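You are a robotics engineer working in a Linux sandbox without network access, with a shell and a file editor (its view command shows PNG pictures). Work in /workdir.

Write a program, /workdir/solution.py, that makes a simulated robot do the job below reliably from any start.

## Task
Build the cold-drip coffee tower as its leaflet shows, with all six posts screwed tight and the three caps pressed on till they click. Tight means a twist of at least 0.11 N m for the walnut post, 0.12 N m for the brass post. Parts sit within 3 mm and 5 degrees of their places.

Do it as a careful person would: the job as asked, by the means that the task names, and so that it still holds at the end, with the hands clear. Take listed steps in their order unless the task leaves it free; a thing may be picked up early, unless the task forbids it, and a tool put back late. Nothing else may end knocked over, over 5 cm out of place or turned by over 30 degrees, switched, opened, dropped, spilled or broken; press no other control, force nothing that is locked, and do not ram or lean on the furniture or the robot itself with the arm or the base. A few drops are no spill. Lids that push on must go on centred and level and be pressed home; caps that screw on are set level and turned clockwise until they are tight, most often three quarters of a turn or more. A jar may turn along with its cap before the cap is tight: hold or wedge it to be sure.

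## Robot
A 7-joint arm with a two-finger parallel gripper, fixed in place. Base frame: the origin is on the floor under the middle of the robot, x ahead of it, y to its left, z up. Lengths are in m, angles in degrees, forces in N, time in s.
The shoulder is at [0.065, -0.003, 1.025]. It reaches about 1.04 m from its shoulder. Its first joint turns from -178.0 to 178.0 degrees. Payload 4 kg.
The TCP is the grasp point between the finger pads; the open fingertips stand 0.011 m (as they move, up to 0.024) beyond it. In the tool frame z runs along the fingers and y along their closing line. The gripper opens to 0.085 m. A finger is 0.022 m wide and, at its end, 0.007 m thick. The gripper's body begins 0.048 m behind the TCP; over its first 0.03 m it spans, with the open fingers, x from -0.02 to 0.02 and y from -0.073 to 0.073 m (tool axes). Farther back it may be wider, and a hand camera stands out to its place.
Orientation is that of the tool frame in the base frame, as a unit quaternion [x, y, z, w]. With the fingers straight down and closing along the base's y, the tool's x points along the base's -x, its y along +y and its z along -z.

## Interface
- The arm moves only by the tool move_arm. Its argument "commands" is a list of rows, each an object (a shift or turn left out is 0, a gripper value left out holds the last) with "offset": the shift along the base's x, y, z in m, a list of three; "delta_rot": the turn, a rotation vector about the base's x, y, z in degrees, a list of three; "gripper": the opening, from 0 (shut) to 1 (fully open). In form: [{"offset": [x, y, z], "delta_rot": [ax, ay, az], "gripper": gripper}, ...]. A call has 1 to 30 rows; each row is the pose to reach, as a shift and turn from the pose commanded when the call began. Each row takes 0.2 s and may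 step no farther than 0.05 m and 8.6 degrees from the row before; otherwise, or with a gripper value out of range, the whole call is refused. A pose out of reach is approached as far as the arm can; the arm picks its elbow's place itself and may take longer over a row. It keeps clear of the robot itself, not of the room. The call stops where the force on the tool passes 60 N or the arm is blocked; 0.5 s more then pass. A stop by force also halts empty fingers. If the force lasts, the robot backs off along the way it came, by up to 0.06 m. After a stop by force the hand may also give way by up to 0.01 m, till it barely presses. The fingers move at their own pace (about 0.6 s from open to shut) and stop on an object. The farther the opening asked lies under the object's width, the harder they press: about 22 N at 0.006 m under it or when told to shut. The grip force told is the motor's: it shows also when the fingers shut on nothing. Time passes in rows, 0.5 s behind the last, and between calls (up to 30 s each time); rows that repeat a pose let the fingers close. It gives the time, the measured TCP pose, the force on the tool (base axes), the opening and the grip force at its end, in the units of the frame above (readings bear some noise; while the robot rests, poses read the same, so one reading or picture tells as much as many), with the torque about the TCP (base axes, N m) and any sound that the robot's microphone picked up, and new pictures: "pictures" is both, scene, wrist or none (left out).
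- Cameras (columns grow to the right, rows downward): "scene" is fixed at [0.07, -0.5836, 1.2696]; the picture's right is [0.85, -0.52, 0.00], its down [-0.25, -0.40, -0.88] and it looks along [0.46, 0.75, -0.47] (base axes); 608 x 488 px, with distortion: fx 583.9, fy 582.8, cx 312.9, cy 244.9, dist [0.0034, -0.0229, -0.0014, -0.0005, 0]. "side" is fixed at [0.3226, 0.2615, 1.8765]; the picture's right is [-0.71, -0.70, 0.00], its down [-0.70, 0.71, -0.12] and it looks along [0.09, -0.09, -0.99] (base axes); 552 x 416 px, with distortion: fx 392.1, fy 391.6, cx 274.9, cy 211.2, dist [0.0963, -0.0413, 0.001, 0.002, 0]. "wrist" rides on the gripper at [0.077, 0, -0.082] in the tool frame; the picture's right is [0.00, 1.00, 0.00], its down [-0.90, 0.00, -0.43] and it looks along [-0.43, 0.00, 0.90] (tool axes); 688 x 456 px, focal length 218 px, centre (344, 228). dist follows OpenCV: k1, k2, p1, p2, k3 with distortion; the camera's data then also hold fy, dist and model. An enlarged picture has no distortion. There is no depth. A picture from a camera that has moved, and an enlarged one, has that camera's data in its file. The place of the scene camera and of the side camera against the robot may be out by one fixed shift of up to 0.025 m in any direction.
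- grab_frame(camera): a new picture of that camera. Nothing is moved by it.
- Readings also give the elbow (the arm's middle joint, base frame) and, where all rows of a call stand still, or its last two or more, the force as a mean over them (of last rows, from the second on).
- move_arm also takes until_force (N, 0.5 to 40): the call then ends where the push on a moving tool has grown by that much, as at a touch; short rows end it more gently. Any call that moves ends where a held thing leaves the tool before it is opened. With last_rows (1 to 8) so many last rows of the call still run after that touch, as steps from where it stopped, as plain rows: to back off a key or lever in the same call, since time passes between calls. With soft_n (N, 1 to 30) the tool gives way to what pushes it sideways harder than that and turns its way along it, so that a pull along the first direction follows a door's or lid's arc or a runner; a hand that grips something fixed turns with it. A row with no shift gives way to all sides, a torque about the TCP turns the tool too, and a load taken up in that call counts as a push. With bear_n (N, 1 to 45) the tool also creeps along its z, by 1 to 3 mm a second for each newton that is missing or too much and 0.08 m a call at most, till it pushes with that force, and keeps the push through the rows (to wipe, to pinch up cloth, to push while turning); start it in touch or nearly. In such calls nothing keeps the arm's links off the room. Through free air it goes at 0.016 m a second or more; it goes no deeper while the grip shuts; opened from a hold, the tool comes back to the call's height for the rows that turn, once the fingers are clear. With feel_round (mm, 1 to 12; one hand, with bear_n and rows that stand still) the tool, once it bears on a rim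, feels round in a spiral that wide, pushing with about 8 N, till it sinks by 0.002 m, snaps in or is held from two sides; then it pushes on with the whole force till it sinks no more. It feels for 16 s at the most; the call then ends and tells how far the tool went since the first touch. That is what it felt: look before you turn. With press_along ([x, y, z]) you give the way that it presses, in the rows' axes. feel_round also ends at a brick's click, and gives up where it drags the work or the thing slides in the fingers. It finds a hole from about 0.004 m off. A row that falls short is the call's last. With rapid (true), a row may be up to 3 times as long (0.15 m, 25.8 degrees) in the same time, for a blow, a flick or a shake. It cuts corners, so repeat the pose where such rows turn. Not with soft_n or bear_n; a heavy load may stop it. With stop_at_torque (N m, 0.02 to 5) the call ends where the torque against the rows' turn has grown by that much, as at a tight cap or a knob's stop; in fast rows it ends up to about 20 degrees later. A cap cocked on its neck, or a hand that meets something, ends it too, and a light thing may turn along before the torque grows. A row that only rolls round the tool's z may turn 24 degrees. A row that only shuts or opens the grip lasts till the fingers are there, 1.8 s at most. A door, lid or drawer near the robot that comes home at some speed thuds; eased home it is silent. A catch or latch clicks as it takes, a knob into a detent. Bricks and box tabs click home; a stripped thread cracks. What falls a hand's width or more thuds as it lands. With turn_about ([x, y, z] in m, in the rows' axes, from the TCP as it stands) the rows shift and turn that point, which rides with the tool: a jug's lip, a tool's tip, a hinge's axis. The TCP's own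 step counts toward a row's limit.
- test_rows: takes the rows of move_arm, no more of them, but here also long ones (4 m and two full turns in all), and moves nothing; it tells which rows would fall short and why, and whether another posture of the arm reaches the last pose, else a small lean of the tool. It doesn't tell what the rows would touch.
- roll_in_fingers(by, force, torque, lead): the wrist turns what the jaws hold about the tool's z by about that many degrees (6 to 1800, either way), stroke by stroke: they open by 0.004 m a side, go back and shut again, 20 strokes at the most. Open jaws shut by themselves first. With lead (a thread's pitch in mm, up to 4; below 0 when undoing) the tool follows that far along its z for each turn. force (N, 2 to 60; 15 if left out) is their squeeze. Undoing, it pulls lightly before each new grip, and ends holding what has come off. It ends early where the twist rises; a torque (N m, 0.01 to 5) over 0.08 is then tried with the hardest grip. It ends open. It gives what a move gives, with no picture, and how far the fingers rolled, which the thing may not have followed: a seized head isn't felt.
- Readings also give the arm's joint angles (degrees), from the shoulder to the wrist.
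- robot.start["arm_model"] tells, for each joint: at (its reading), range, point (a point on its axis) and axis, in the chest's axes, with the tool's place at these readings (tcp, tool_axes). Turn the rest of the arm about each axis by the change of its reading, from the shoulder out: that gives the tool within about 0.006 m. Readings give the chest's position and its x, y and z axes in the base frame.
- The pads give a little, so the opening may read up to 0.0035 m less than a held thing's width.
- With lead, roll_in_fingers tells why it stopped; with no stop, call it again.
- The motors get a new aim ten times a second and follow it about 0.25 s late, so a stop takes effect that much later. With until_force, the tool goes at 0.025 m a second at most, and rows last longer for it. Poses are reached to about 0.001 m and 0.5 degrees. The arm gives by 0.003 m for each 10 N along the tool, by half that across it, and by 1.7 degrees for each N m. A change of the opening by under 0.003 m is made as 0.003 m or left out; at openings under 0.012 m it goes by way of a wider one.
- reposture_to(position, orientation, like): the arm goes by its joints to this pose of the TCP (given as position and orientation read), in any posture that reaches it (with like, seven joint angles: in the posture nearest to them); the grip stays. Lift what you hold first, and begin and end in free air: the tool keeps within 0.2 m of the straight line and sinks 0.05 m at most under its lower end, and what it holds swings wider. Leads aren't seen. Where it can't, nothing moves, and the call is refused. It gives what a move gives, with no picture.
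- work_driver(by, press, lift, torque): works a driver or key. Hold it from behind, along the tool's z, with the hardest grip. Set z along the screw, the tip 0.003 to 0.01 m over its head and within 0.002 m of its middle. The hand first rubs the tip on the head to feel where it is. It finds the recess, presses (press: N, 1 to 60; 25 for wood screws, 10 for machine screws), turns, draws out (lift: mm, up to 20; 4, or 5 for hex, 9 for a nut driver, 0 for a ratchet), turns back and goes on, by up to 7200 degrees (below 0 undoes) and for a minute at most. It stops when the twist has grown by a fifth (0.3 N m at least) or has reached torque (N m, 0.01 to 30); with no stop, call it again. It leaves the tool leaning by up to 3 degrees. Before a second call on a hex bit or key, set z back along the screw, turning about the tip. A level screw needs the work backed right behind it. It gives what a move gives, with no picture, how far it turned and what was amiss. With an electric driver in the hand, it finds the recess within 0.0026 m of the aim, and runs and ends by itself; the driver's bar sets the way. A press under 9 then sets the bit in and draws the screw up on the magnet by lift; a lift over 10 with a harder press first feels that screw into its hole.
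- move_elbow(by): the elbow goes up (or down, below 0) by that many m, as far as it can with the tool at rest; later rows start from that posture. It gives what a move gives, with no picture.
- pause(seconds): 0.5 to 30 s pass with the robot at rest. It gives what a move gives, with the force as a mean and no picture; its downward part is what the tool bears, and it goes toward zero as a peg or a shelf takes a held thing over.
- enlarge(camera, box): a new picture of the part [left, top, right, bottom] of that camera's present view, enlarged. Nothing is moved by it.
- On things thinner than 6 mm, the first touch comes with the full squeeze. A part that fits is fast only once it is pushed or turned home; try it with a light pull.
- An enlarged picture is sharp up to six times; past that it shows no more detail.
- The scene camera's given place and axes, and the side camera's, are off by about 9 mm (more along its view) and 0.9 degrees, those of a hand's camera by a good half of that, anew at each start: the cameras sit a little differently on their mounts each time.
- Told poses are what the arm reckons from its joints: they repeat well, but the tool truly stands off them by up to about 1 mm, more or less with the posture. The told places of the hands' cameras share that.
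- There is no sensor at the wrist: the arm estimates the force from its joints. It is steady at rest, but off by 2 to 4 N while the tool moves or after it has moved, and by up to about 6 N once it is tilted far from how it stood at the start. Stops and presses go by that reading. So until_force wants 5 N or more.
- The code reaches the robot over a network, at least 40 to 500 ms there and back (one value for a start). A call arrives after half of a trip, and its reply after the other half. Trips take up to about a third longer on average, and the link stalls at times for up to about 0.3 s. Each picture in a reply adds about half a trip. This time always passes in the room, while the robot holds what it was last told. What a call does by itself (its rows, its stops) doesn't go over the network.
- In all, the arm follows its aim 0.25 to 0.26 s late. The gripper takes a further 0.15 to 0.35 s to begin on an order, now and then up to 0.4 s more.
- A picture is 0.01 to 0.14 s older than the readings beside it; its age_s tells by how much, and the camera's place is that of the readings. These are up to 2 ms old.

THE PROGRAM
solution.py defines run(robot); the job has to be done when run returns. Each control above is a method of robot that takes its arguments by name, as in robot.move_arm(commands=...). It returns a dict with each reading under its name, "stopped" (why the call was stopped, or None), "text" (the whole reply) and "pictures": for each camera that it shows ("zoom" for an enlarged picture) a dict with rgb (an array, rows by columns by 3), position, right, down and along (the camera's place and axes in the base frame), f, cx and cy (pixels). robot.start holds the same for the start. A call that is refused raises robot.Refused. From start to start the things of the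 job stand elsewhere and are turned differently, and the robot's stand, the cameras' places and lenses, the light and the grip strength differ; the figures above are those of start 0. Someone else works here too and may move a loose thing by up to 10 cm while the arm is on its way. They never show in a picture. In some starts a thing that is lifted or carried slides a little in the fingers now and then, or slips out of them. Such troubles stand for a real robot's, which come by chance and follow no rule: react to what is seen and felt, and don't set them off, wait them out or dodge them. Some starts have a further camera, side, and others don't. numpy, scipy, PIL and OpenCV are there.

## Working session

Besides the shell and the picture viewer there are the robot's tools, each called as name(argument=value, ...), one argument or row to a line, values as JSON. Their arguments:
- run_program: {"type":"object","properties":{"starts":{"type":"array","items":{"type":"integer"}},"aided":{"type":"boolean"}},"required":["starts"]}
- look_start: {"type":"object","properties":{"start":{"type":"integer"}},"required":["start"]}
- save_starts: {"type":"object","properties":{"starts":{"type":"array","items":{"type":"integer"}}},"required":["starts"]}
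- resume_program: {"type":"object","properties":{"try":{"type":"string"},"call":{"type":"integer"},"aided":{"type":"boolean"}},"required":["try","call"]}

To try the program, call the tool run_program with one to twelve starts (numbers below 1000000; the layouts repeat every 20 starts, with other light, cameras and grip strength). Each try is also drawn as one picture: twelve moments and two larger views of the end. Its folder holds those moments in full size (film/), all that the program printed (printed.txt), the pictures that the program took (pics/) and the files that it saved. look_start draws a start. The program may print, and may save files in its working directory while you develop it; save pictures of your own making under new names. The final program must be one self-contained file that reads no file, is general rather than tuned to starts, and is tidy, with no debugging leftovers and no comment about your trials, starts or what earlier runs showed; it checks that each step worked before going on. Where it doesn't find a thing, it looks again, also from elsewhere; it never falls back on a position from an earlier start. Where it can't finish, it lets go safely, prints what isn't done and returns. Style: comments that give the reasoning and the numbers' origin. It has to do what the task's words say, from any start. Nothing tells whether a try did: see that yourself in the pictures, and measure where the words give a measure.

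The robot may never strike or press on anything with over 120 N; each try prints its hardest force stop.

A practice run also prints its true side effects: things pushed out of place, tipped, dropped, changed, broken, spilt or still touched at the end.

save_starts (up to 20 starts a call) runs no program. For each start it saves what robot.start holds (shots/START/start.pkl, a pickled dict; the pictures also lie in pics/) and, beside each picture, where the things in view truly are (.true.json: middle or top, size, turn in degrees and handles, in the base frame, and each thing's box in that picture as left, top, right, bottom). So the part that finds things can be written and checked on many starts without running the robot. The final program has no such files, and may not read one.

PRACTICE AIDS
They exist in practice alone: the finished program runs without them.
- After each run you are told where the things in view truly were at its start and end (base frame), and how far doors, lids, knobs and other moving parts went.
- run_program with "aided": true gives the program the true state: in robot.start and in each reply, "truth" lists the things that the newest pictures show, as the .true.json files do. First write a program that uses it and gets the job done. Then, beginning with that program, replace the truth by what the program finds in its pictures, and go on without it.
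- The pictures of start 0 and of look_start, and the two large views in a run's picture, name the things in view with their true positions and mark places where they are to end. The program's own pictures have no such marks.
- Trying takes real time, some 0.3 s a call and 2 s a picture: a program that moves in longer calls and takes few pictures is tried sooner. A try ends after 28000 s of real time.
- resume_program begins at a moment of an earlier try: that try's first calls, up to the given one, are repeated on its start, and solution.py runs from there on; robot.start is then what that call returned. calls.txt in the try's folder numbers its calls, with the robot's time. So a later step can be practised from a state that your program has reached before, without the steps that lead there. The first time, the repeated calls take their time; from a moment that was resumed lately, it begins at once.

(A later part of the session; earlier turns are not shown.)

```bash
cd /workdir/runs; awk '$1>=240 && $1<=287' 016_start103/calls.txt | tr '\n' ';'; echo; grep -h -B1 -A6 "^accept [0-9]* cap" 017_start100/dbg.txt 017_start118/dbg.txt 015_start112/dbg.txt| sed 's/ j=\[[^]]*\] el=[-0-9]*//' | grep -v "^confirm\|^TRANS" | cut -c1-170 | head -70
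```

```text
240 1197.1 s move_arm;241 1198.5 s move_arm;242 1198.6 s enlarge;243 1205.7 s move_arm;244 1205.8 s enlarge;245 1210.5 s move_arm;246 1210.6 s enlarge;247 1241.0 s move_arm;248 1241.1 s enlarge;249 1244.0 s move_arm;250 1245.2 s move_arm;251 1246.6 s move_arm;252 1260.7 s move_arm;253 1260.8 s enlarge;254 1264.0 s move_arm;255 1264.1 s enlarge;256 1268.8 s move_arm;257 1270.1 s move_arm;258 1271.3 s move_arm;259 1271.4 s enlarge;260 1274.4 s move_arm;261 1279.3 s move_arm;262 1280.2 s move_arm;263 1285.1 s move_arm;264 1285.2 s enlarge;265 1292.2 s move_arm;266 1293.2 s move_arm;267 1293.3 s enlarge;268 1321.1 s move_elbow;269 1328.1 s move_arm;270 1330.3 s move_arm;271 1330.4 s enlarge;272 1333.3 s move_arm;273 1334.5 s move_arm;274 1335.9 s move_arm;275 1337.3 s move_elbow;276 1347.9 s move_arm;277 1348.0 s enlarge;278 1350.4 s move_arm;279 1350.5 s enlarge;280 1354.1 s move_arm;281 1355.3 s move_arm;282 1356.6 s move_arm;283 1356.8 s enlarge;284 1359.8 s move_arm;285 1364.9 s move_arm;286 1365.7 s move_arm;287 1369.8 s move_arm;
  264 move_a 3  t=1278 p=[ 597.9  190.4 1077.5] e=[ 1.6 -0.4  0.9] F=[ 2.8 -1.7 -4.6] w=33.6  
accept 265 cap [-0.6 -0.2  0.2] tilt 0.3 m=0.71
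  266 move_a 13  t=1282 p=[ 579.6  200.6 1056.5] e=[-0.8  0.3  0.1] F=[ 2.1  1.3 -3.8] w=0.0  
  267 move_a 27 {'until_force': 24} t=1287 p=[ 579.6  200.9 1049.8] e=[0. 0. 0.] F=[ 1.8 -0.6 -3.5] w=0.0  stopped in row 22: the force on the tool changed by as much as 
  268 move_a 1  t=1288 p=[ 580.9  200.3 1055.2] e=[ 0.5  0.  -1.2] F=[ 1.3 -1.5 -4.5] w=0.0  
## [268 t=1288 rt=1475] Step 13 of 17 is done: cap.
  269 move_a 25  t=1294 p=[504.8 355.6 890.9] e=[ 0.1 -0.7  0.2] F=[ 0.5 -0.1 -2. ] w=32.8  
  271 move_e 0 {'by': 0.2} t=1296 p=[504.9 355.7 891.8] e=[0. 0. 0.] F=[ 2.   0.3 -2.5] w=32.8  
--
  285 move_a 3  t=1359 p=[ 491.5  252.6 1077.9] e=[ 1.3 -0.   0.8] F=[ 1.9 -0.2 -3.1] w=33.6  
accept 286 cap [-0.3 -0.7  0.5] tilt 0.4 m=0.67
  287 move_a 6  t=1362 p=[ 489.2  253.6 1056.5] e=[-0.5  0.4  0.1] F=[ 2.  -0.8 -2.4] w=0.0  
  288 move_a 27 {'until_force': 24} t=1367 p=[ 489.7  254.7 1049.9] e=[0. 0. 0.] F=[ 1.8  0.5 -0.4] w=0.0  stopped in row 20: the force on the tool changed by as much as 
  289 move_a 1  t=1368 p=[ 489.7  253.5 1055.9] e=[-0.   0.3 -0.5] F=[ 2.7  0.2 -3.2] w=0.0  
## [289 t=1368 rt=1576] Step 14 of 17 is done: cap.
  290 move_a 26  t=1374 p=[671.2 278.6 821.5] e=[-0.2  0.1 -0.6] F=[ 1.3  0.7 -2.3] w=32.8  
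  292 move_a 19  t=1378 p=[671.1 278.8 822. ] e=[-0.3  0.3 -0.1] F=[ 3.2  1.  -2.5] w=32.8  
--
  306 move_a 3  t=1442 p=[ 489.   146.6 1078.3] e=[ 0.1 -0.6 -0.3] F=[ 2.4  0.1 -2.5] w=32.8  
accept 307 cap [-0.3 -0.   1.8] tilt 0.2 m=0.65
  308 move_a 6  t=1445 p=[ 489.8  147.3 1055.8] e=[ 0.2  0.2 -0.6] F=[ 2.  -0.2 -2.7] w=0.0  
  309 move_a 27 {'until_force': 24} t=1449 p=[ 489.7  147.4 1049.5] e=[0. 0. 0.] F=[ 2.9  0.6 -0.5] w=0.0 {'heard': 'snap'} stopped in row 19: the force on the tool chang
  310 move_a 1  t=1450 p=[ 489.6  147.3 1056.2] e=[ 0.   0.2 -0.2] F=[ 2.8  0.4 -4.8] w=0.0  
## [310 t=1450 rt=1687] Step 15 of 17 is done: cap.
  311 move_a 24  t=1456 p=[584.8 420.4 910.8] e=[ 0.1 -0.3 -0.1] F=[ 2.3  1.1 -1.7] w=70.0  
  313 move_a 19  t=1460 p=[584.8 420.3 911.1] e=[ 0.1 -0.4  0.2] F=[-0.1  1.4 -1.5] w=70.0  
--
  267 move_a 3  t=1268 p=[ 587.3  151.6 1082.1] e=[1.5 0.4 5.2] F=[ 0.7  1.5 -1.7] w=33.6  
accept 268 cap [-1.4 -0.7  0.3] tilt 0.4 m=0.60
  269 move_a 7  t=1272 p=[ 580.9  149.7 1056.1] e=[-0.1  0.6  0.3] F=[-0.2  0.7 -0.7] w=0.0  
  270 move_a 27 {'until_force': 24} t=1276 p=[ 581.1  149.6 1049.9] e=[0. 0. 0.] F=[-1.2  2.9  0.4] w=0.0  stopped in row 21: the force on the tool changed by as much as 
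  271 move_a 1  t=1277 p=[ 580.7  148.4 1054.5] e=[-0.3 -0.7 -1.3] F=[ 0.3  2.8 -1. ] w=0.0  
## [271 t=1277 rt=1431] Step 13 of 17 is done: cap.
  272 move_a 19  t=1282 p=[508.1 293.4 950.2] e=[ 0.5  0.1 -0. ] F=[-0.6  2.  -0.2] w=32.8  
  274 move_a 27  t=1289 p=[508.  293.7 950.5] e=[0.4 0.4 0.3] F=[-0.4  1.9 -0.1] w=32.8  
--
  287 move_a 3  t=1341 p=[ 495.4  204.5 1080. ] e=[ 1.2  0.3 -0.3] F=[ 0.7  0.9 -1.6] w=33.6  
accept 288 cap [-1.2 -0.3  0.3] tilt 0.4 m=0.64
  289 move_a 7  t=1344 p=[ 489.   200.9 1055.7] e=[ 0.1 -0.2 -0.1] F=[-0.6  1.6 -1.3] w=0.0  
  290 move_a 27 {'until_force': 24} t=1349 p=[ 488.5  201.  1049.9] e=[0. 0. 0.] F=[-0.3  1.6  1.2] w=0.0  stopped in row 20: the force on the tool changed by as much as 
  291 move_a 1  t=1350 p=[ 488.9  201.2 1054.9] e=[ 0.   0.1 -0.9] F=[ 0.4  2.1 -2. ] w=0.0  
## [291 t=1350 rt=1517] Step 14 of 17 is done: cap.
  292 move_a 30  t=1356 p=[698.7 327.  847.3] e=[-0.  -0.1  0.5] F=[-0.4  0.8  0.4] w=32.8  
  293 move_a 2  t=1358 p=[698.9 326.8 822.2] e=[ 0.2 -0.3  0.4] F=[-1.7  2.2  0.1] w=32.8  
--
  309 move_a 3  t=1426 p=[ 489.3   96.7 1077. ] e=[0.3 0.9 0.7] F=[-0.3  1.8 -1.3] w=33.6  
accept 310 cap [-0.4 -0.4  0.6] tilt 0.4 m=0.58
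  311 move_a 6  t=1429 p=[ 488.8   95.  1055.9] e=[-0.1 -0.5  0.1] F=[-1.1  1.7 -0.2] w=0.0  
  312 move_a 27 {'until_force': 24} t=1434 p=[ 488.8   95.3 1049.8] e=[0. 0. 0.] F=[-2.1  2.4  3.2] w=0.0  stopped in row 18: the force on the tool changed by as much as 
  313 move_a 1  t=1434 p=[ 488.6   94.5 1055.2] e=[-0.3 -1.  -0.6] F=[-0.2  1.8 -0.7] w=0.0  
## [313 t=1434 rt=1626] Step 15 of 17 is done: cap.
  314 move_a 23  t=1440 p=[584.9 369.7 910.4] e=[ 0.4 -0.  -0. ] F=[-0.1  1.1 -0.1] w=69.6  
  316 move_a 19  t=1444 p=[584.9 369.8 910.7] e=[0.4 0.1 0.3] F=[ 0.   1.4 -0.6] w=69.6  
--
  288 move_a 3  t=1356 p=[ 580.7   99.5 1079.5] e=[-1.  -0.2 -0.5] F=[0.  1.9 0.9] w=32.3  
accept 289 cap [ 0.7 -0.1  3.8] tilt 0.1 m=0.59
  290 move_a 6  t=1359 p=[ 582.9   97.9 1056.7] e=[-0.1  0.2  0.6] F=[0.8 0.2 1.2] w=0.0  
  291 move_a 27 {'until_force': 24} t=1364 p=[ 582.9   97.9 1050.1] e=[0. 0. 0.] F=[-1.  -1.3  2.4] w=0.0  stopped in row 21: the force on the tool changed by as much as 
  292 move_a 1  t=1364 p=[ 582.8   98.1 1055.6] e=[-0.2  0.4 -0.5] F=[-0.6  1.3 -1.4] w=0.0  
## [292 t=1364 rt=3419] Step 13 of 17 is done: cap.
  293 move_a 19  t=1370 p=[521.7 237.4 949.8] e=[ 0.3 -0.4 -0.1] F=[0.  0.3 0.4] w=32.8  
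  295 move_a 27  t=1376 p=[521.5 237.4 949.5] e=[ 0.1 -0.4 -0.4] F=[0.2 0.7 0.5] w=32.8  
--
  315 move_a 3  t=1436 p=[ 494.8  151.8 1078.1] e=[-0.2  0.4 -0.1] F=[ 0.4  1.2 -1.7] w=33.2  
accept 316 cap [-0.2 -0.8  2.2] tilt 0.2 m=0.65
  317 move_a 7  t=1440 p=[ 492.   150.5 1056.4] e=[ 0.5 -0.3  0.3] F=[ 0.1  0.3 -0.4] w=0.0  
  318 move_a 27 {'until_force': 24} t=1444 p=[ 491.9  150.5 1050.3] e=[0. 0. 0.] F=[-0.7  2.   3.8] w=0.0  stopped in row 18: the force on the tool changed by as much as 
  319 move_a 1  t=1445 p=[ 492.5  150.9 1055.6] e=[ 1.   0.1 -0.5] F=[ 0.7  0.3 -0.8] w=0.0  
## [319 t=1445 rt=3601] Step 14 of 17 is done: cap.
  320 move_a 26  t=1451 p=[657.7 276.3 823.9] e=[-0.1  0.1 -0.5] F=[ 1.   0.2 -0.3] w=32.8  
```

View /workdir/runs/016_start103/film.png

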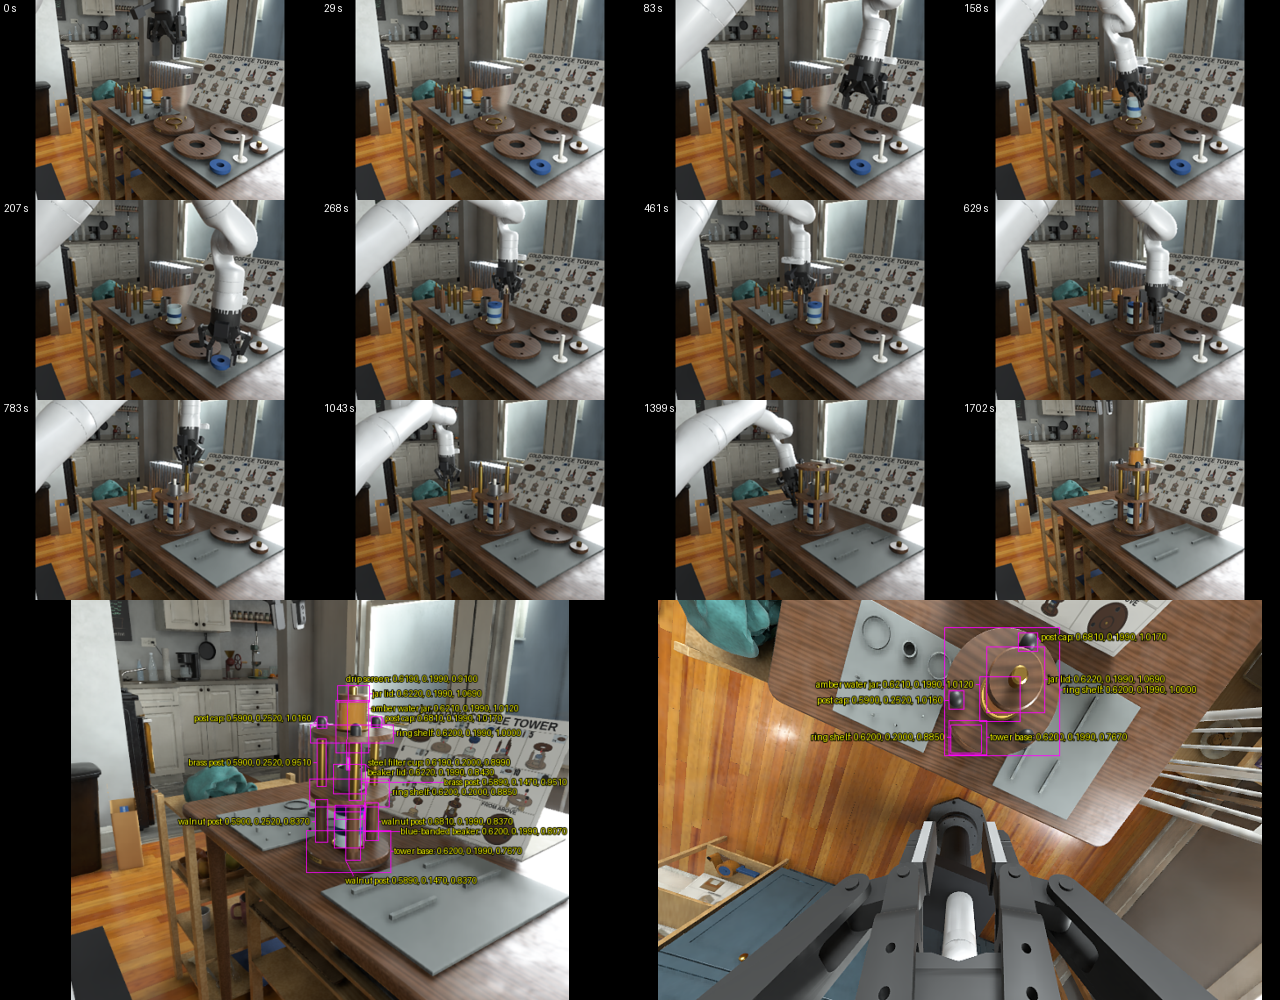

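```bash
cd /workdir; cmp solution.py /tmp/solution_run016.py && echo same; wc -l solution.py; diff -rq src /tmp/src_run016; ls; grep -n -i -E "open\(|pickle|np\.load|imread|imwrite|truth|debug|dbg|start [0-9]|trial" solution.py
```

```text
same
1888 solution.py
__pycache__
dev
pics
runs
shots
solution.py
src
start0
622:                         key=lambda trial: edge_match(near, trial, rest)).axes
1491:            trial = Tower([part.shifted() for part in parts])
1492:            trial.move(shift, UP * yaw)
1493:            fit(self.views, {trial: freedom((3, 3, 0), 0, 2)}, room.loose, start=4)
1494:            return edge_match(self.views, trial, room.loose), trial
1555:        def rate(trial):
1556:            # The arm's told pose errs by a mm either way, so each view may shift the trial a little.
1557:            copies = {view: trial.shifted() for view in views}
1560:            trial.foot = np.mean([copy.foot for copy in copies.values()], 0)
1561:            discord = max(norm(copy.foot - trial.foot) for copy in copies.values()) / (2.5 * MM)
1563:            # too how many edges a trial explains beyond the quarter that it would hit by chance.
1566:                    * np.exp(-discord ** 2) * (trial.bottom > room.table - 4 * MM))
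1578:            leaning = [trial.shifted() for trial in [thing, thing] + flat]
1580:            for trial in flat:
1581:                fit(views, {trial: freedom((2, 2, 0), 0, 15)}, others, start=2.5)
1582:            for trial in leaning:
1583:                settle(views, trial, others)
1585:            best = max(flat + leaning, key=lambda trial: rate(trial) * (1.25 if trial in flat else 1))
1635:            trial = part.shifted(-UP * slide)
1637:            fit(views, {trial: give}, others, start=window)
1640:            doubt = ((trial.middle - part.middle) @ axes[:, 1] / (6 * MM)) ** 2 + 0.1 * bool(slide)
1641:            rated.append((edge_match(views, trial, others) - doubt, trial))
1760:        trials = [part.shifted(), goal.shifted(UP * seat.rest)]     # as it was let go, and as it should be
1761:        for trial in trials:
1762:            fit(views, {trial: freedom((0.8, 0.8, 1.2), 1, 2)}, others, start=2.5)
1763:        best = max(trials, key=lambda trial: match(views, trial, others))
```

```bash
cd /workdir; sed -n 1,420p solution.py
```

```text
"""Build the cold-drip coffee tower that the leaflet shows.

Every part is a solid of revolution, so one tool serves for all seeing: a part's outline is
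laid on the edges in the wrist camera's pictures.  That finds the parts, calibrates the camera,
tells how a part sits in the fingers and checks each finished step.  Lengths are in m and angles
in degrees, but for the tables of shapes, which are in mm.
"""
import functools
import itertools

import cv2
import numpy as np
from scipy import ndimage
from scipy.spatial import KDTree
from scipy.spatial.transform import Rotation

MM = 1e-3
UP = np.array([0.0, 0.0, 1.0])
FLAT = np.array([1.0, 1.0, 0.0])


class Trouble(Exception):
    """A step did not work; its caller looks again and tries anew, or gives up."""


# ---------------------------------------------------------------------------- geometry

def norm(v):
    return np.linalg.norm(v, axis=-1)


def unit(v):
    v = np.asarray(v, float)
    return v / np.maximum(norm(v), 1e-12)[..., None]


def wrap(angle, period=360):
    return (angle + period / 2) % period - period / 2


def turn(vector):
    """The matrix of a rotation vector."""
    return Rotation.from_rotvec(vector, degrees=True).as_matrix()


def turn_of(matrix):
    """The rotation vector of a matrix."""
    return Rotation.from_matrix(matrix).as_rotvec(degrees=True)


def level(heading):
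    """The level unit vector(s) of a heading."""
    a = np.radians(heading)
    return np.stack([np.cos(a), np.sin(a), 0 * a], -1)


def heading_of(v):
    return np.degrees(np.arctan2(v[1], v[0]))


def angle_between(a, b):
    return np.degrees(np.arctan2(norm(np.cross(a, b)), a @ b))


def swing(a, b):
    """The rotation vector that takes direction a to b by the shortest way."""
    return unit(np.cross(a, b)) * angle_between(a, b)


# ---------------------------------------------------------------------------- the parts

class Shape:
    """A solid of revolution.  Its profile runs from the foot outwards, up and back to the axis
    in rows of radius, height and the paint of the face that begins there."""

    def __init__(self, name, profile, fallen=(), trio=None):
        self.name, self.trio, self.tilts = name, trio, (0, *fallen)
        self.profile = np.array([row[:2] for row in profile], float) * MM
        self.paints = [row[2] for row in profile[:-1]]
        self.steps = np.diff(self.profile, axis=0)
        self.radius, self.height = self.profile.max(0)
        self.size = np.hypot(2 * self.radius, self.height)
        # A rim shows where the profile bends sharply or the paint changes.
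        way = unit(self.steps)
        self.rims = [i for i in range(len(way)) if self.profile[i, 0] > 0
                     and (i == 0 or way[i] @ way[i - 1] < 0.8 or self.paints[i] != self.paints[i - 1])]

    def depth(self, tilt):
        """How far the lowest point lies under the middle at this tilt."""
        r, z = self.profile.T
        a = np.radians(tilt)
        return (r * np.sin(a) - (z - self.height / 2) * np.cos(a)).max()

    def hides(self, points, eye):
        """Which points the solid hides from the eye; both are in the solid's own frame."""
        ray = unit(eye - points)[:, None]
        p = points[:, None]
        (r0, z0), (dr, dz) = self.profile[:-1].T, self.steps.T
        # Each face is a cone, dz * r = dz * r0 + dr * (z - z0): a quadratic along the ray.
        offset, slope = dz * r0 + dr * (p[..., 2] - z0), dr * ray[..., 2]
        a = dz ** 2 * (ray[..., :2] ** 2).sum(-1) - slope ** 2 + 1e-18
        b = dz ** 2 * (p * ray)[..., :2].sum(-1) - offset * slope
        c = dz ** 2 * (p[..., :2] ** 2).sum(-1) - offset ** 2
        square = np.where(dz == 0, 0, b * b - a * c)
        hidden = np.zeros(len(points), bool)
        for sign in (-1, 1):
            t = (sign * np.sqrt(np.abs(square)) - b) / a
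            hit = p + t[..., None] * ray
            along = ((norm(hit[..., :2]) - r0) * dr + (hit[..., 2] - z0) * dz) / (dr ** 2 + dz ** 2)
            hidden |= ((square >= 0) & (t > 0.5 * MM) & (along > 0) & (along < 1)
                       & ((offset + slope * t) * dz >= 0)).any(1)
        return hidden

    def outline(self, eye, spacing):
        """Points and tangents of the rims and silhouettes for an eye in the solid's frame."""
        points, tangents = [], []
        for r, z in self.profile[self.rims]:
            count = max(10, int(2 * np.pi * r / spacing))
            around = np.arange(count) * 360 / count
            points.append(r * level(around) + z * UP)
            tangents.append(level(around + 90))
        bearing, last = heading_of(eye), None
        for i, ((r, z), (dr, dz)) in enumerate(zip(self.profile, self.steps)):
            if dz < 0:
                continue
            # The face looks at the eye up to this angle either side of the eye's bearing.
            cosine = (r * dz + dr * (eye[2] - z)) / (dz * norm(eye[:2]) + 1e-12)
            edge = np.degrees(np.arccos(np.clip(cosine, -1, 1)))
            for side in (-1, 1):
                if 0 < edge < 180:
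                    count = max(1, int(np.hypot(dr, dz) / spacing))
                    share = (np.arange(count)[:, None] + 0.5) / count
                    out = level(bearing + side * edge)
                    points.append(r * out + z * UP + share * (dr * out + dz * UP))
                    tangents.append(np.tile(unit(dr * out + dz * UP), (count, 1)))
                if last is not None and i not in self.rims:     # a dome: on along the soft rim
                    count = int(np.radians(abs(edge - last)) * r / spacing)
                    around = bearing + side * np.linspace(last, edge, count + 2)[1:-1]
                    points.append(r * level(around) + z * UP)
                    tangents.append(level(around + 90))
            last = edge
        return np.concatenate(points), np.concatenate(tangents)

    @functools.cache
    def skin(self, spacing):
        """Points spread over the faces, with their outward normals and paints."""
        points, normals, paints = [], [], []
        for (r, z), (dr, dz), paint in zip(self.profile, self.steps, self.paints):
            rings = max(1, round(np.hypot(dr, dz) / spacing))
            for share in (np.arange(rings) + 0.5) / rings:
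                count = max(5, round(2 * np.pi * (r + share * dr) / spacing))
                out = level((np.arange(count) + share * rings / 2) * 360 / count)
                points.append((r + share * dr) * out + (z + share * dz) * UP)
                normals.append(unit(dz * out - dr * UP))
                paints += [paint] * count
        return np.concatenate(points), np.concatenate(normals), np.array(paints)


# The parts' sizes, measured in calibrated close-up pictures.  "fallen" are the tilts at which a
# profile lies firmly on a flat top; "trio" stands three times on the circle of the posts.
POST_CIRCLE = 61 * MM
STUD = Shape("stud", [(3.5, 22, "brass"), (3.5, 34, "brass"), (0, 34)])
HOLE = Shape("hole", [(4.8, 10, None), (0, 10)])
BASE = Shape("base", [(0, 0, "wood"), (84.8, 0, "wood"), (84.8, 19.5, "wood"), (83.6, 22, "wood"),
                      (33.7, 22, "brass"), (33.7, 26, "brass"), (29.7, 26, "brass"),
                      (29.7, 22, "wood"), (0, 22)], trio=STUD)
SHELF = Shape("shelf", [(26.05, 0, "wood"), (76.8, 0, "wood"), (76.8, 10, "wood"),
                        (26.05, 10, "wood"), (26.05, 0)], trio=HOLE)
BEAKER = Shape("beaker", [(0, 0, "glass"), (29, 0, "glass"), (29, 30, "blue"), (29, 43.5, "glass"),
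                          (29, 70, "glass"), (25.9, 70, "glass"), (25.9, 5, "glass"), (0, 5)],
               fallen=(90, 180))
LID = Shape("beaker lid", [(10.8, 0, "blue"), (25, 0, "blue"), (25, 7, "blue"), (29, 7, "blue"),
                           (29, 17, "blue"), (10.8, 17, None), (10.8, 0)], fallen=(90, 180))
CUP = Shape("filter cup", [(0, 0, "steel"), (24.9, 0, "steel"), (24.9, 26, "steel"),
                           (31, 26, "steel"), (31, 29, "steel"), (24.9, 29, "steel"),
                           (24.9, 70, "steel"), (22, 70, "steel"), (22, 5, "steel"), (0, 5)],
            fallen=(76, 98, 180))
SCREEN = Shape("drip screen", [(0, 0, "white"), (21.1, 0, "white"), (21.1, 4, "white"),
                               (5.9, 4, "white"), (5.9, 82.5, "white"), (0, 82.5)], fallen=(101,))
JAR = Shape("jar", [(0, 0, "brass"), (14, 0, "brass"), (14, 16, "amber"), (25, 29, "amber"),
                    (25, 40, "brass"), (31, 40, "brass"), (31, 43.5, "brass"), (27.9, 43.5, "amber"),
                    (27.9, 95, "amber"), (25.1, 95, "amber"), (25.1, 43.5, "amber"), (0, 43.5)],
            fallen=(67, 180))
JAR_LID = Shape("jar lid", [(0, 0, "wood"), (24.5, 0, "wood"), (24.5, 7, "wood"), (28.9, 7, "wood"),
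                            (28.9, 15, "wood"), (26.9, 17.2, "wood"), (8, 17.2, "brass"),
                            (8, 30, "brass"), (6, 32, "brass"), (0, 32)], fallen=(90, 146))
WALNUT_POST = Shape("walnut post", [(0, 0, "wood"), (11.7, 0, "wood"), (11.7, 108, "wood"),
                                    (3.5, 108, "brass"), (3.5, 130.5, "brass"), (0, 130.5)], fallen=(90,))
BRASS_POST = Shape("brass post", [(0, 0, "brass"), (8.65, 0, "brass"), (8.65, 105, "brass"),
                                  (3.4, 105, "brass"), (3.4, 123, "brass"), (0, 123)], fallen=(90,))
CAP = Shape("cap", [(0, 12, "black"), (4.2, 12, "black"), (4.2, 0, "black"), (9.5, 0, "black"),
                    (9.5, 12.5, "black"), (8.75, 15.8, "black"), (6.7, 18.4, "black"),
                    (3.7, 20, "black"), (0, 20)], fallen=(90, 180))


class Thing:
    """A shape at a pose: the middle of its foot, and its axes (z runs from foot to top)."""

    def __init__(self, shape, foot, axes=np.eye(3)):
        self.shape, self.foot, self.axes = shape, np.array(foot, float), np.array(axes)

    @classmethod
    def resting(cls, shape, spot, tilt=0, heading=0):
        """The shape on a flat top, its middle over the spot and its top end towards the heading."""
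        axes = turn(UP * heading) @ turn([0, tilt, 0])
        return cls(shape, spot + UP * shape.depth(tilt) - axes[:, 2] * shape.height / 2, axes)

    @property
    def axis(self):
        return self.axes[:, 2]

    @property
    def middle(self):
        return self.foot + self.axis * self.shape.height / 2

    @property
    def tilt(self):
        return angle_between(self.axis, UP)

    @property
    def bottom(self):
        return self.middle[2] - self.shape.depth(self.tilt)

    def shifted(self, shift=0.0):
        return Thing(self.shape, self.foot + shift, self.axes)

    def rolled(self, angle):
        return Thing(self.shape, self.foot, self.axes @ turn(UP * angle))

    def skin(self):
        """Points on the surface, closer together than a finger is thick."""
        return np.concatenate([piece.world(piece.shape.skin(4 * MM)[0]) for piece in self.pieces()])

    def local(self, points):
        return (points - self.foot) @ self.axes

    def world(self, points):
        return self.foot + points @ self.axes.T

    def move(self, shift, rotation, about=None):
        """Turn the thing about a point (its middle, if none is given) and shift it."""
        about = self.middle if about is None else about
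        self.foot = about + turn(rotation) @ (self.foot - about) + shift
        self.axes = turn(rotation) @ self.axes

    def pieces(self):
        """The thing itself and its three studs or holes."""
        places = self.world(POST_CIRCLE * level(np.arange(3) * 120)) if self.shape.trio else []
        return [self] + [Thing(self.shape.trio, place, self.axes) for place in places]

    def distance(self, points):
        """How far points are from the thing, taken as solid (negative inside)."""
        q = self.local(points)
        r, z = norm(q[..., :2])[..., None], q[..., 2:]
        (r0, z0), (dr, dz) = self.shape.profile[:-1].T, self.shape.steps.T
        out, along = r - np.maximum(r0, r0 + dr), np.abs(z - z0 - dz / 2) - dz / 2
        each = np.hypot(np.maximum(out, 0), np.maximum(along, 0)) + np.minimum(np.maximum(out, along), 0)
        return each[..., dz > 0].min(-1)

    def hides(self, points, eye):
        hidden = np.zeros(len(points), bool)
        near = norm(np.cross(self.middle - eye, unit(points - eye))) < self.shape.size / 2
        if near.any():
            hidden[near] = self.shape.hides(self.local(points[near]), self.local(eye))
        return hidden


class Tower:
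    """The base and all that is built on it, which moves as one."""

    shape = BASE

    def __init__(self, parts=()):
        self.parts = list(parts)

    @property
    def middle(self):
        return self.parts[0].middle

    def pieces(self):
        """What tells the tower's place; the screen does not, since it may lean in its cup."""
        return [piece for part in self.parts if part.shape is not SCREEN for piece in part.pieces()]

    def move(self, shift, rotation):
        about = self.middle
        for part in self.parts:
            part.move(shift, rotation, about)

    def hides(self, points, eye):
        return np.any([part.hides(points, eye) for part in self.parts], 0)


# ---------------------------------------------------------------------------- seeing

# Each paint's log(red / green), log(green / blue) and log(green) against the table's wood, as
# middle and half-width of the range that it takes from shadow to highlight.
WOOD_COLOUR = np.array([120.0, 84.0, 64.0])
PAINTS = {"wood": ((0.31, 0.22, 0.0), (0.11, 0.14, 0.8)),
          "brass": ((0.24, 0.68, 0.2), (0.18, 0.3, 0.9)),
          "amber": ((0.3, 0.58, 0.55), (0.15, 0.28, 0.45)),
          "blue": ((-0.37, -0.43, 0.1), (0.22, 0.22, 0.8)),
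          "glass": ((-0.04, -0.04, 0.85), (0.11, 0.09, 0.5)),
          "white": ((0.04, 0.01, 1.0), (0.1, 0.11, 0.45)),
          "steel": ((0.06, 0.01, -0.1), (0.11, 0.11, 0.75)),
          "black": ((0.04, -0.02, -0.6), (0.13, 0.12, 0.75)),
          "grey": ((0.02, 0.0, 0.5), (0.1, 0.12, 0.9))}


def edge_strength(slope, colour):
    """Wood grain changes by under 4 % a pixel and the parts' edges by more, in any light."""
    contrast = (slope / (norm(colour) + 30)) ** 3
    return contrast / (contrast + 0.04 ** 3)


class Camera:
    """What has been learnt of the wrist camera: its shift and turn on the mount, in its own
    axes, and the gains that bring its colours to a common scale."""

    def __init__(self):
        self.shift, self.twist, self.gain = np.zeros(3), np.eye(3), np.ones(3)


class View:
    """One picture with its camera's pose."""

    def __init__(self, picture, camera, hand=None):
        self.camera, self.hand, self.rgb = camera, hand, picture["rgb"]
        # The told centre counts from the pixels' corner, numpy from their middle.
        self.focal, self.centre = picture["f"], np.array([picture["cx"], picture["cy"]]) - 0.5
        told = np.column_stack([picture[k] for k in ("right", "down", "along")])
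        self.told_axes = Rotation.from_matrix(told).as_matrix()
        self.told_eye = np.array(picture["position"], float)
        self.smooth = cv2.GaussianBlur(self.rgb.astype(np.float32), (0, 0), 0.8)
        self.maps, self.before = {}, None       # `before` may be an earlier view from this place

    @property
    def eye(self):
        return self.told_eye + self.told_axes @ self.camera.shift

    @property
    def axes(self):
        return self.told_axes @ self.camera.twist

    def project(self, points):
        q = (points - self.eye) @ self.axes
        return self.centre + self.focal * q[..., :2] / np.maximum(q[..., 2:], 0.01)

    def rays(self, pixels):
        return unit(np.c_[(pixels - self.centre) / self.focal, np.ones(len(pixels))] @ self.axes.T)

    def inside(self, pixels, border=3):
        height, width = self.rgb.shape[:2]
        u, v = pixels[..., 0], pixels[..., 1]
        return (u > border) & (u < width - 1 - border) & (v > border) & (v < height - 1 - border)

    def pixel_size(self, point):
        return max(0.01, (point - self.eye) @ self.axes[:, 2]) / self.focal

    def read(self, image, points, layer=...):
        """The image's values where the points show, and which of them are in the picture."""
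        pixels = self.project(points)
        inside = self.inside(pixels)
        u, v = np.moveaxis((pixels + 0.5).astype(int) * inside[..., None], -1, 0)
        return image[v, u, layer], inside

    def paint_map(self, paint):
        """How like the paint each pixel is, from 0 to 1."""
        if paint not in self.maps:
            middle, half = PAINTS[paint]
            own = np.log(WOOD_COLOUR[1] + 8) + middle[2] + np.array([middle[0], 0, -middle[1]])
            logs = np.log(self.smooth * self.camera.gain + 8)
            # A burnt-out channel may be as bright as the paint would have it.
            brighter = np.maximum((logs - own).max(-1, keepdims=True), 0)
            red, green, blue = np.moveaxis(np.where(self.smooth > 245, own + brighter, logs), -1, 0)
            colour = np.dstack([red - green, green - blue, green - np.log(WOOD_COLOUR[1] + 8)])
            self.maps[paint] = (1 / (1 + (((colour - middle) / half) ** 2).sum(-1) ** 3)).astype("f2")
        return self.maps[paint]

    def edge_map(self):
        """How strong an edge there is within a pixel or two, for eight directions of its normal."""
        if "edges" not in self.maps:
            dv, du = np.gradient(self.smooth, axis=(0, 1))
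            steepest = np.hypot(norm(du), norm(dv)) + 1e-6
            layers = []
            for c, s, _ in level(np.arange(8) * 22.5).astype(np.float32):
                slope = norm(c * du + s * dv)
                layer = edge_strength(slope, self.smooth) * (slope / steepest) ** 8
                layers.append(cv2.GaussianBlur(cv2.dilate(layer, np.ones((2, 2))), (0, 0), 0.7))
            self.maps["edges"] = np.dstack(layers).astype("f2")
        return self.maps["edges"]

    def change_map(self):
        """How clearly each pixel differs from the earlier view, from 0 to 1; 0.5 if there is none."""
        if "change" not in self.maps:
            change = np.full(self.rgb.shape[:2], 0.5)
            if self.before:
                # The two eyes are under a mm apart, so any likely distance serves to align them.
                pixels = np.moveaxis(np.indices(change.shape)[::-1], 0, -1)
                source = self.before.project(self.eye + 0.5 * self.rays(pixels.reshape(-1, 2)))
                earlier = cv2.remap(self.before.smooth, source.reshape(pixels.shape).astype(np.float32), None,
                                    cv2.INTER_LINEAR, borderMode=cv2.BORDER_REPLICATE)
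                earlier *= np.median(self.smooth / (earlier + 1), (0, 1))
                difference = norm(cv2.GaussianBlur(self.smooth - earlier, (0, 0), 1))
                change = cv2.GaussianBlur(edge_strength(difference / 2, self.smooth), (0, 0), 1.5)
            self.maps["change"] = change.astype("f2")
        return self.maps["change"]

    def faces(self, thing, others, spacing):
        """Points on the thing's visible faces, sorted by paint; those seen at a graze are left out."""
        points, normals, paints = thing.shape.skin(spacing)
        points, normals = thing.world(points), normals @ thing.axes.T
        seen = (normals * unit(self.eye - points)).sum(1) > 0.3
        seen[seen] = self.sees(points[seen], [thing] + [o for o in others if o is not thing])
        return {paint: points[seen & (paints == paint)] for paint in PAINTS if paint in paints[seen]}

    def sees(self, points, blockers):
        seen = np.ones(len(points), bool)
        for blocker in blockers + ([self.hand] if self.hand else []):
            if seen.any():
                seen[seen] = ~blocker.hides(points[seen], self.eye)
```

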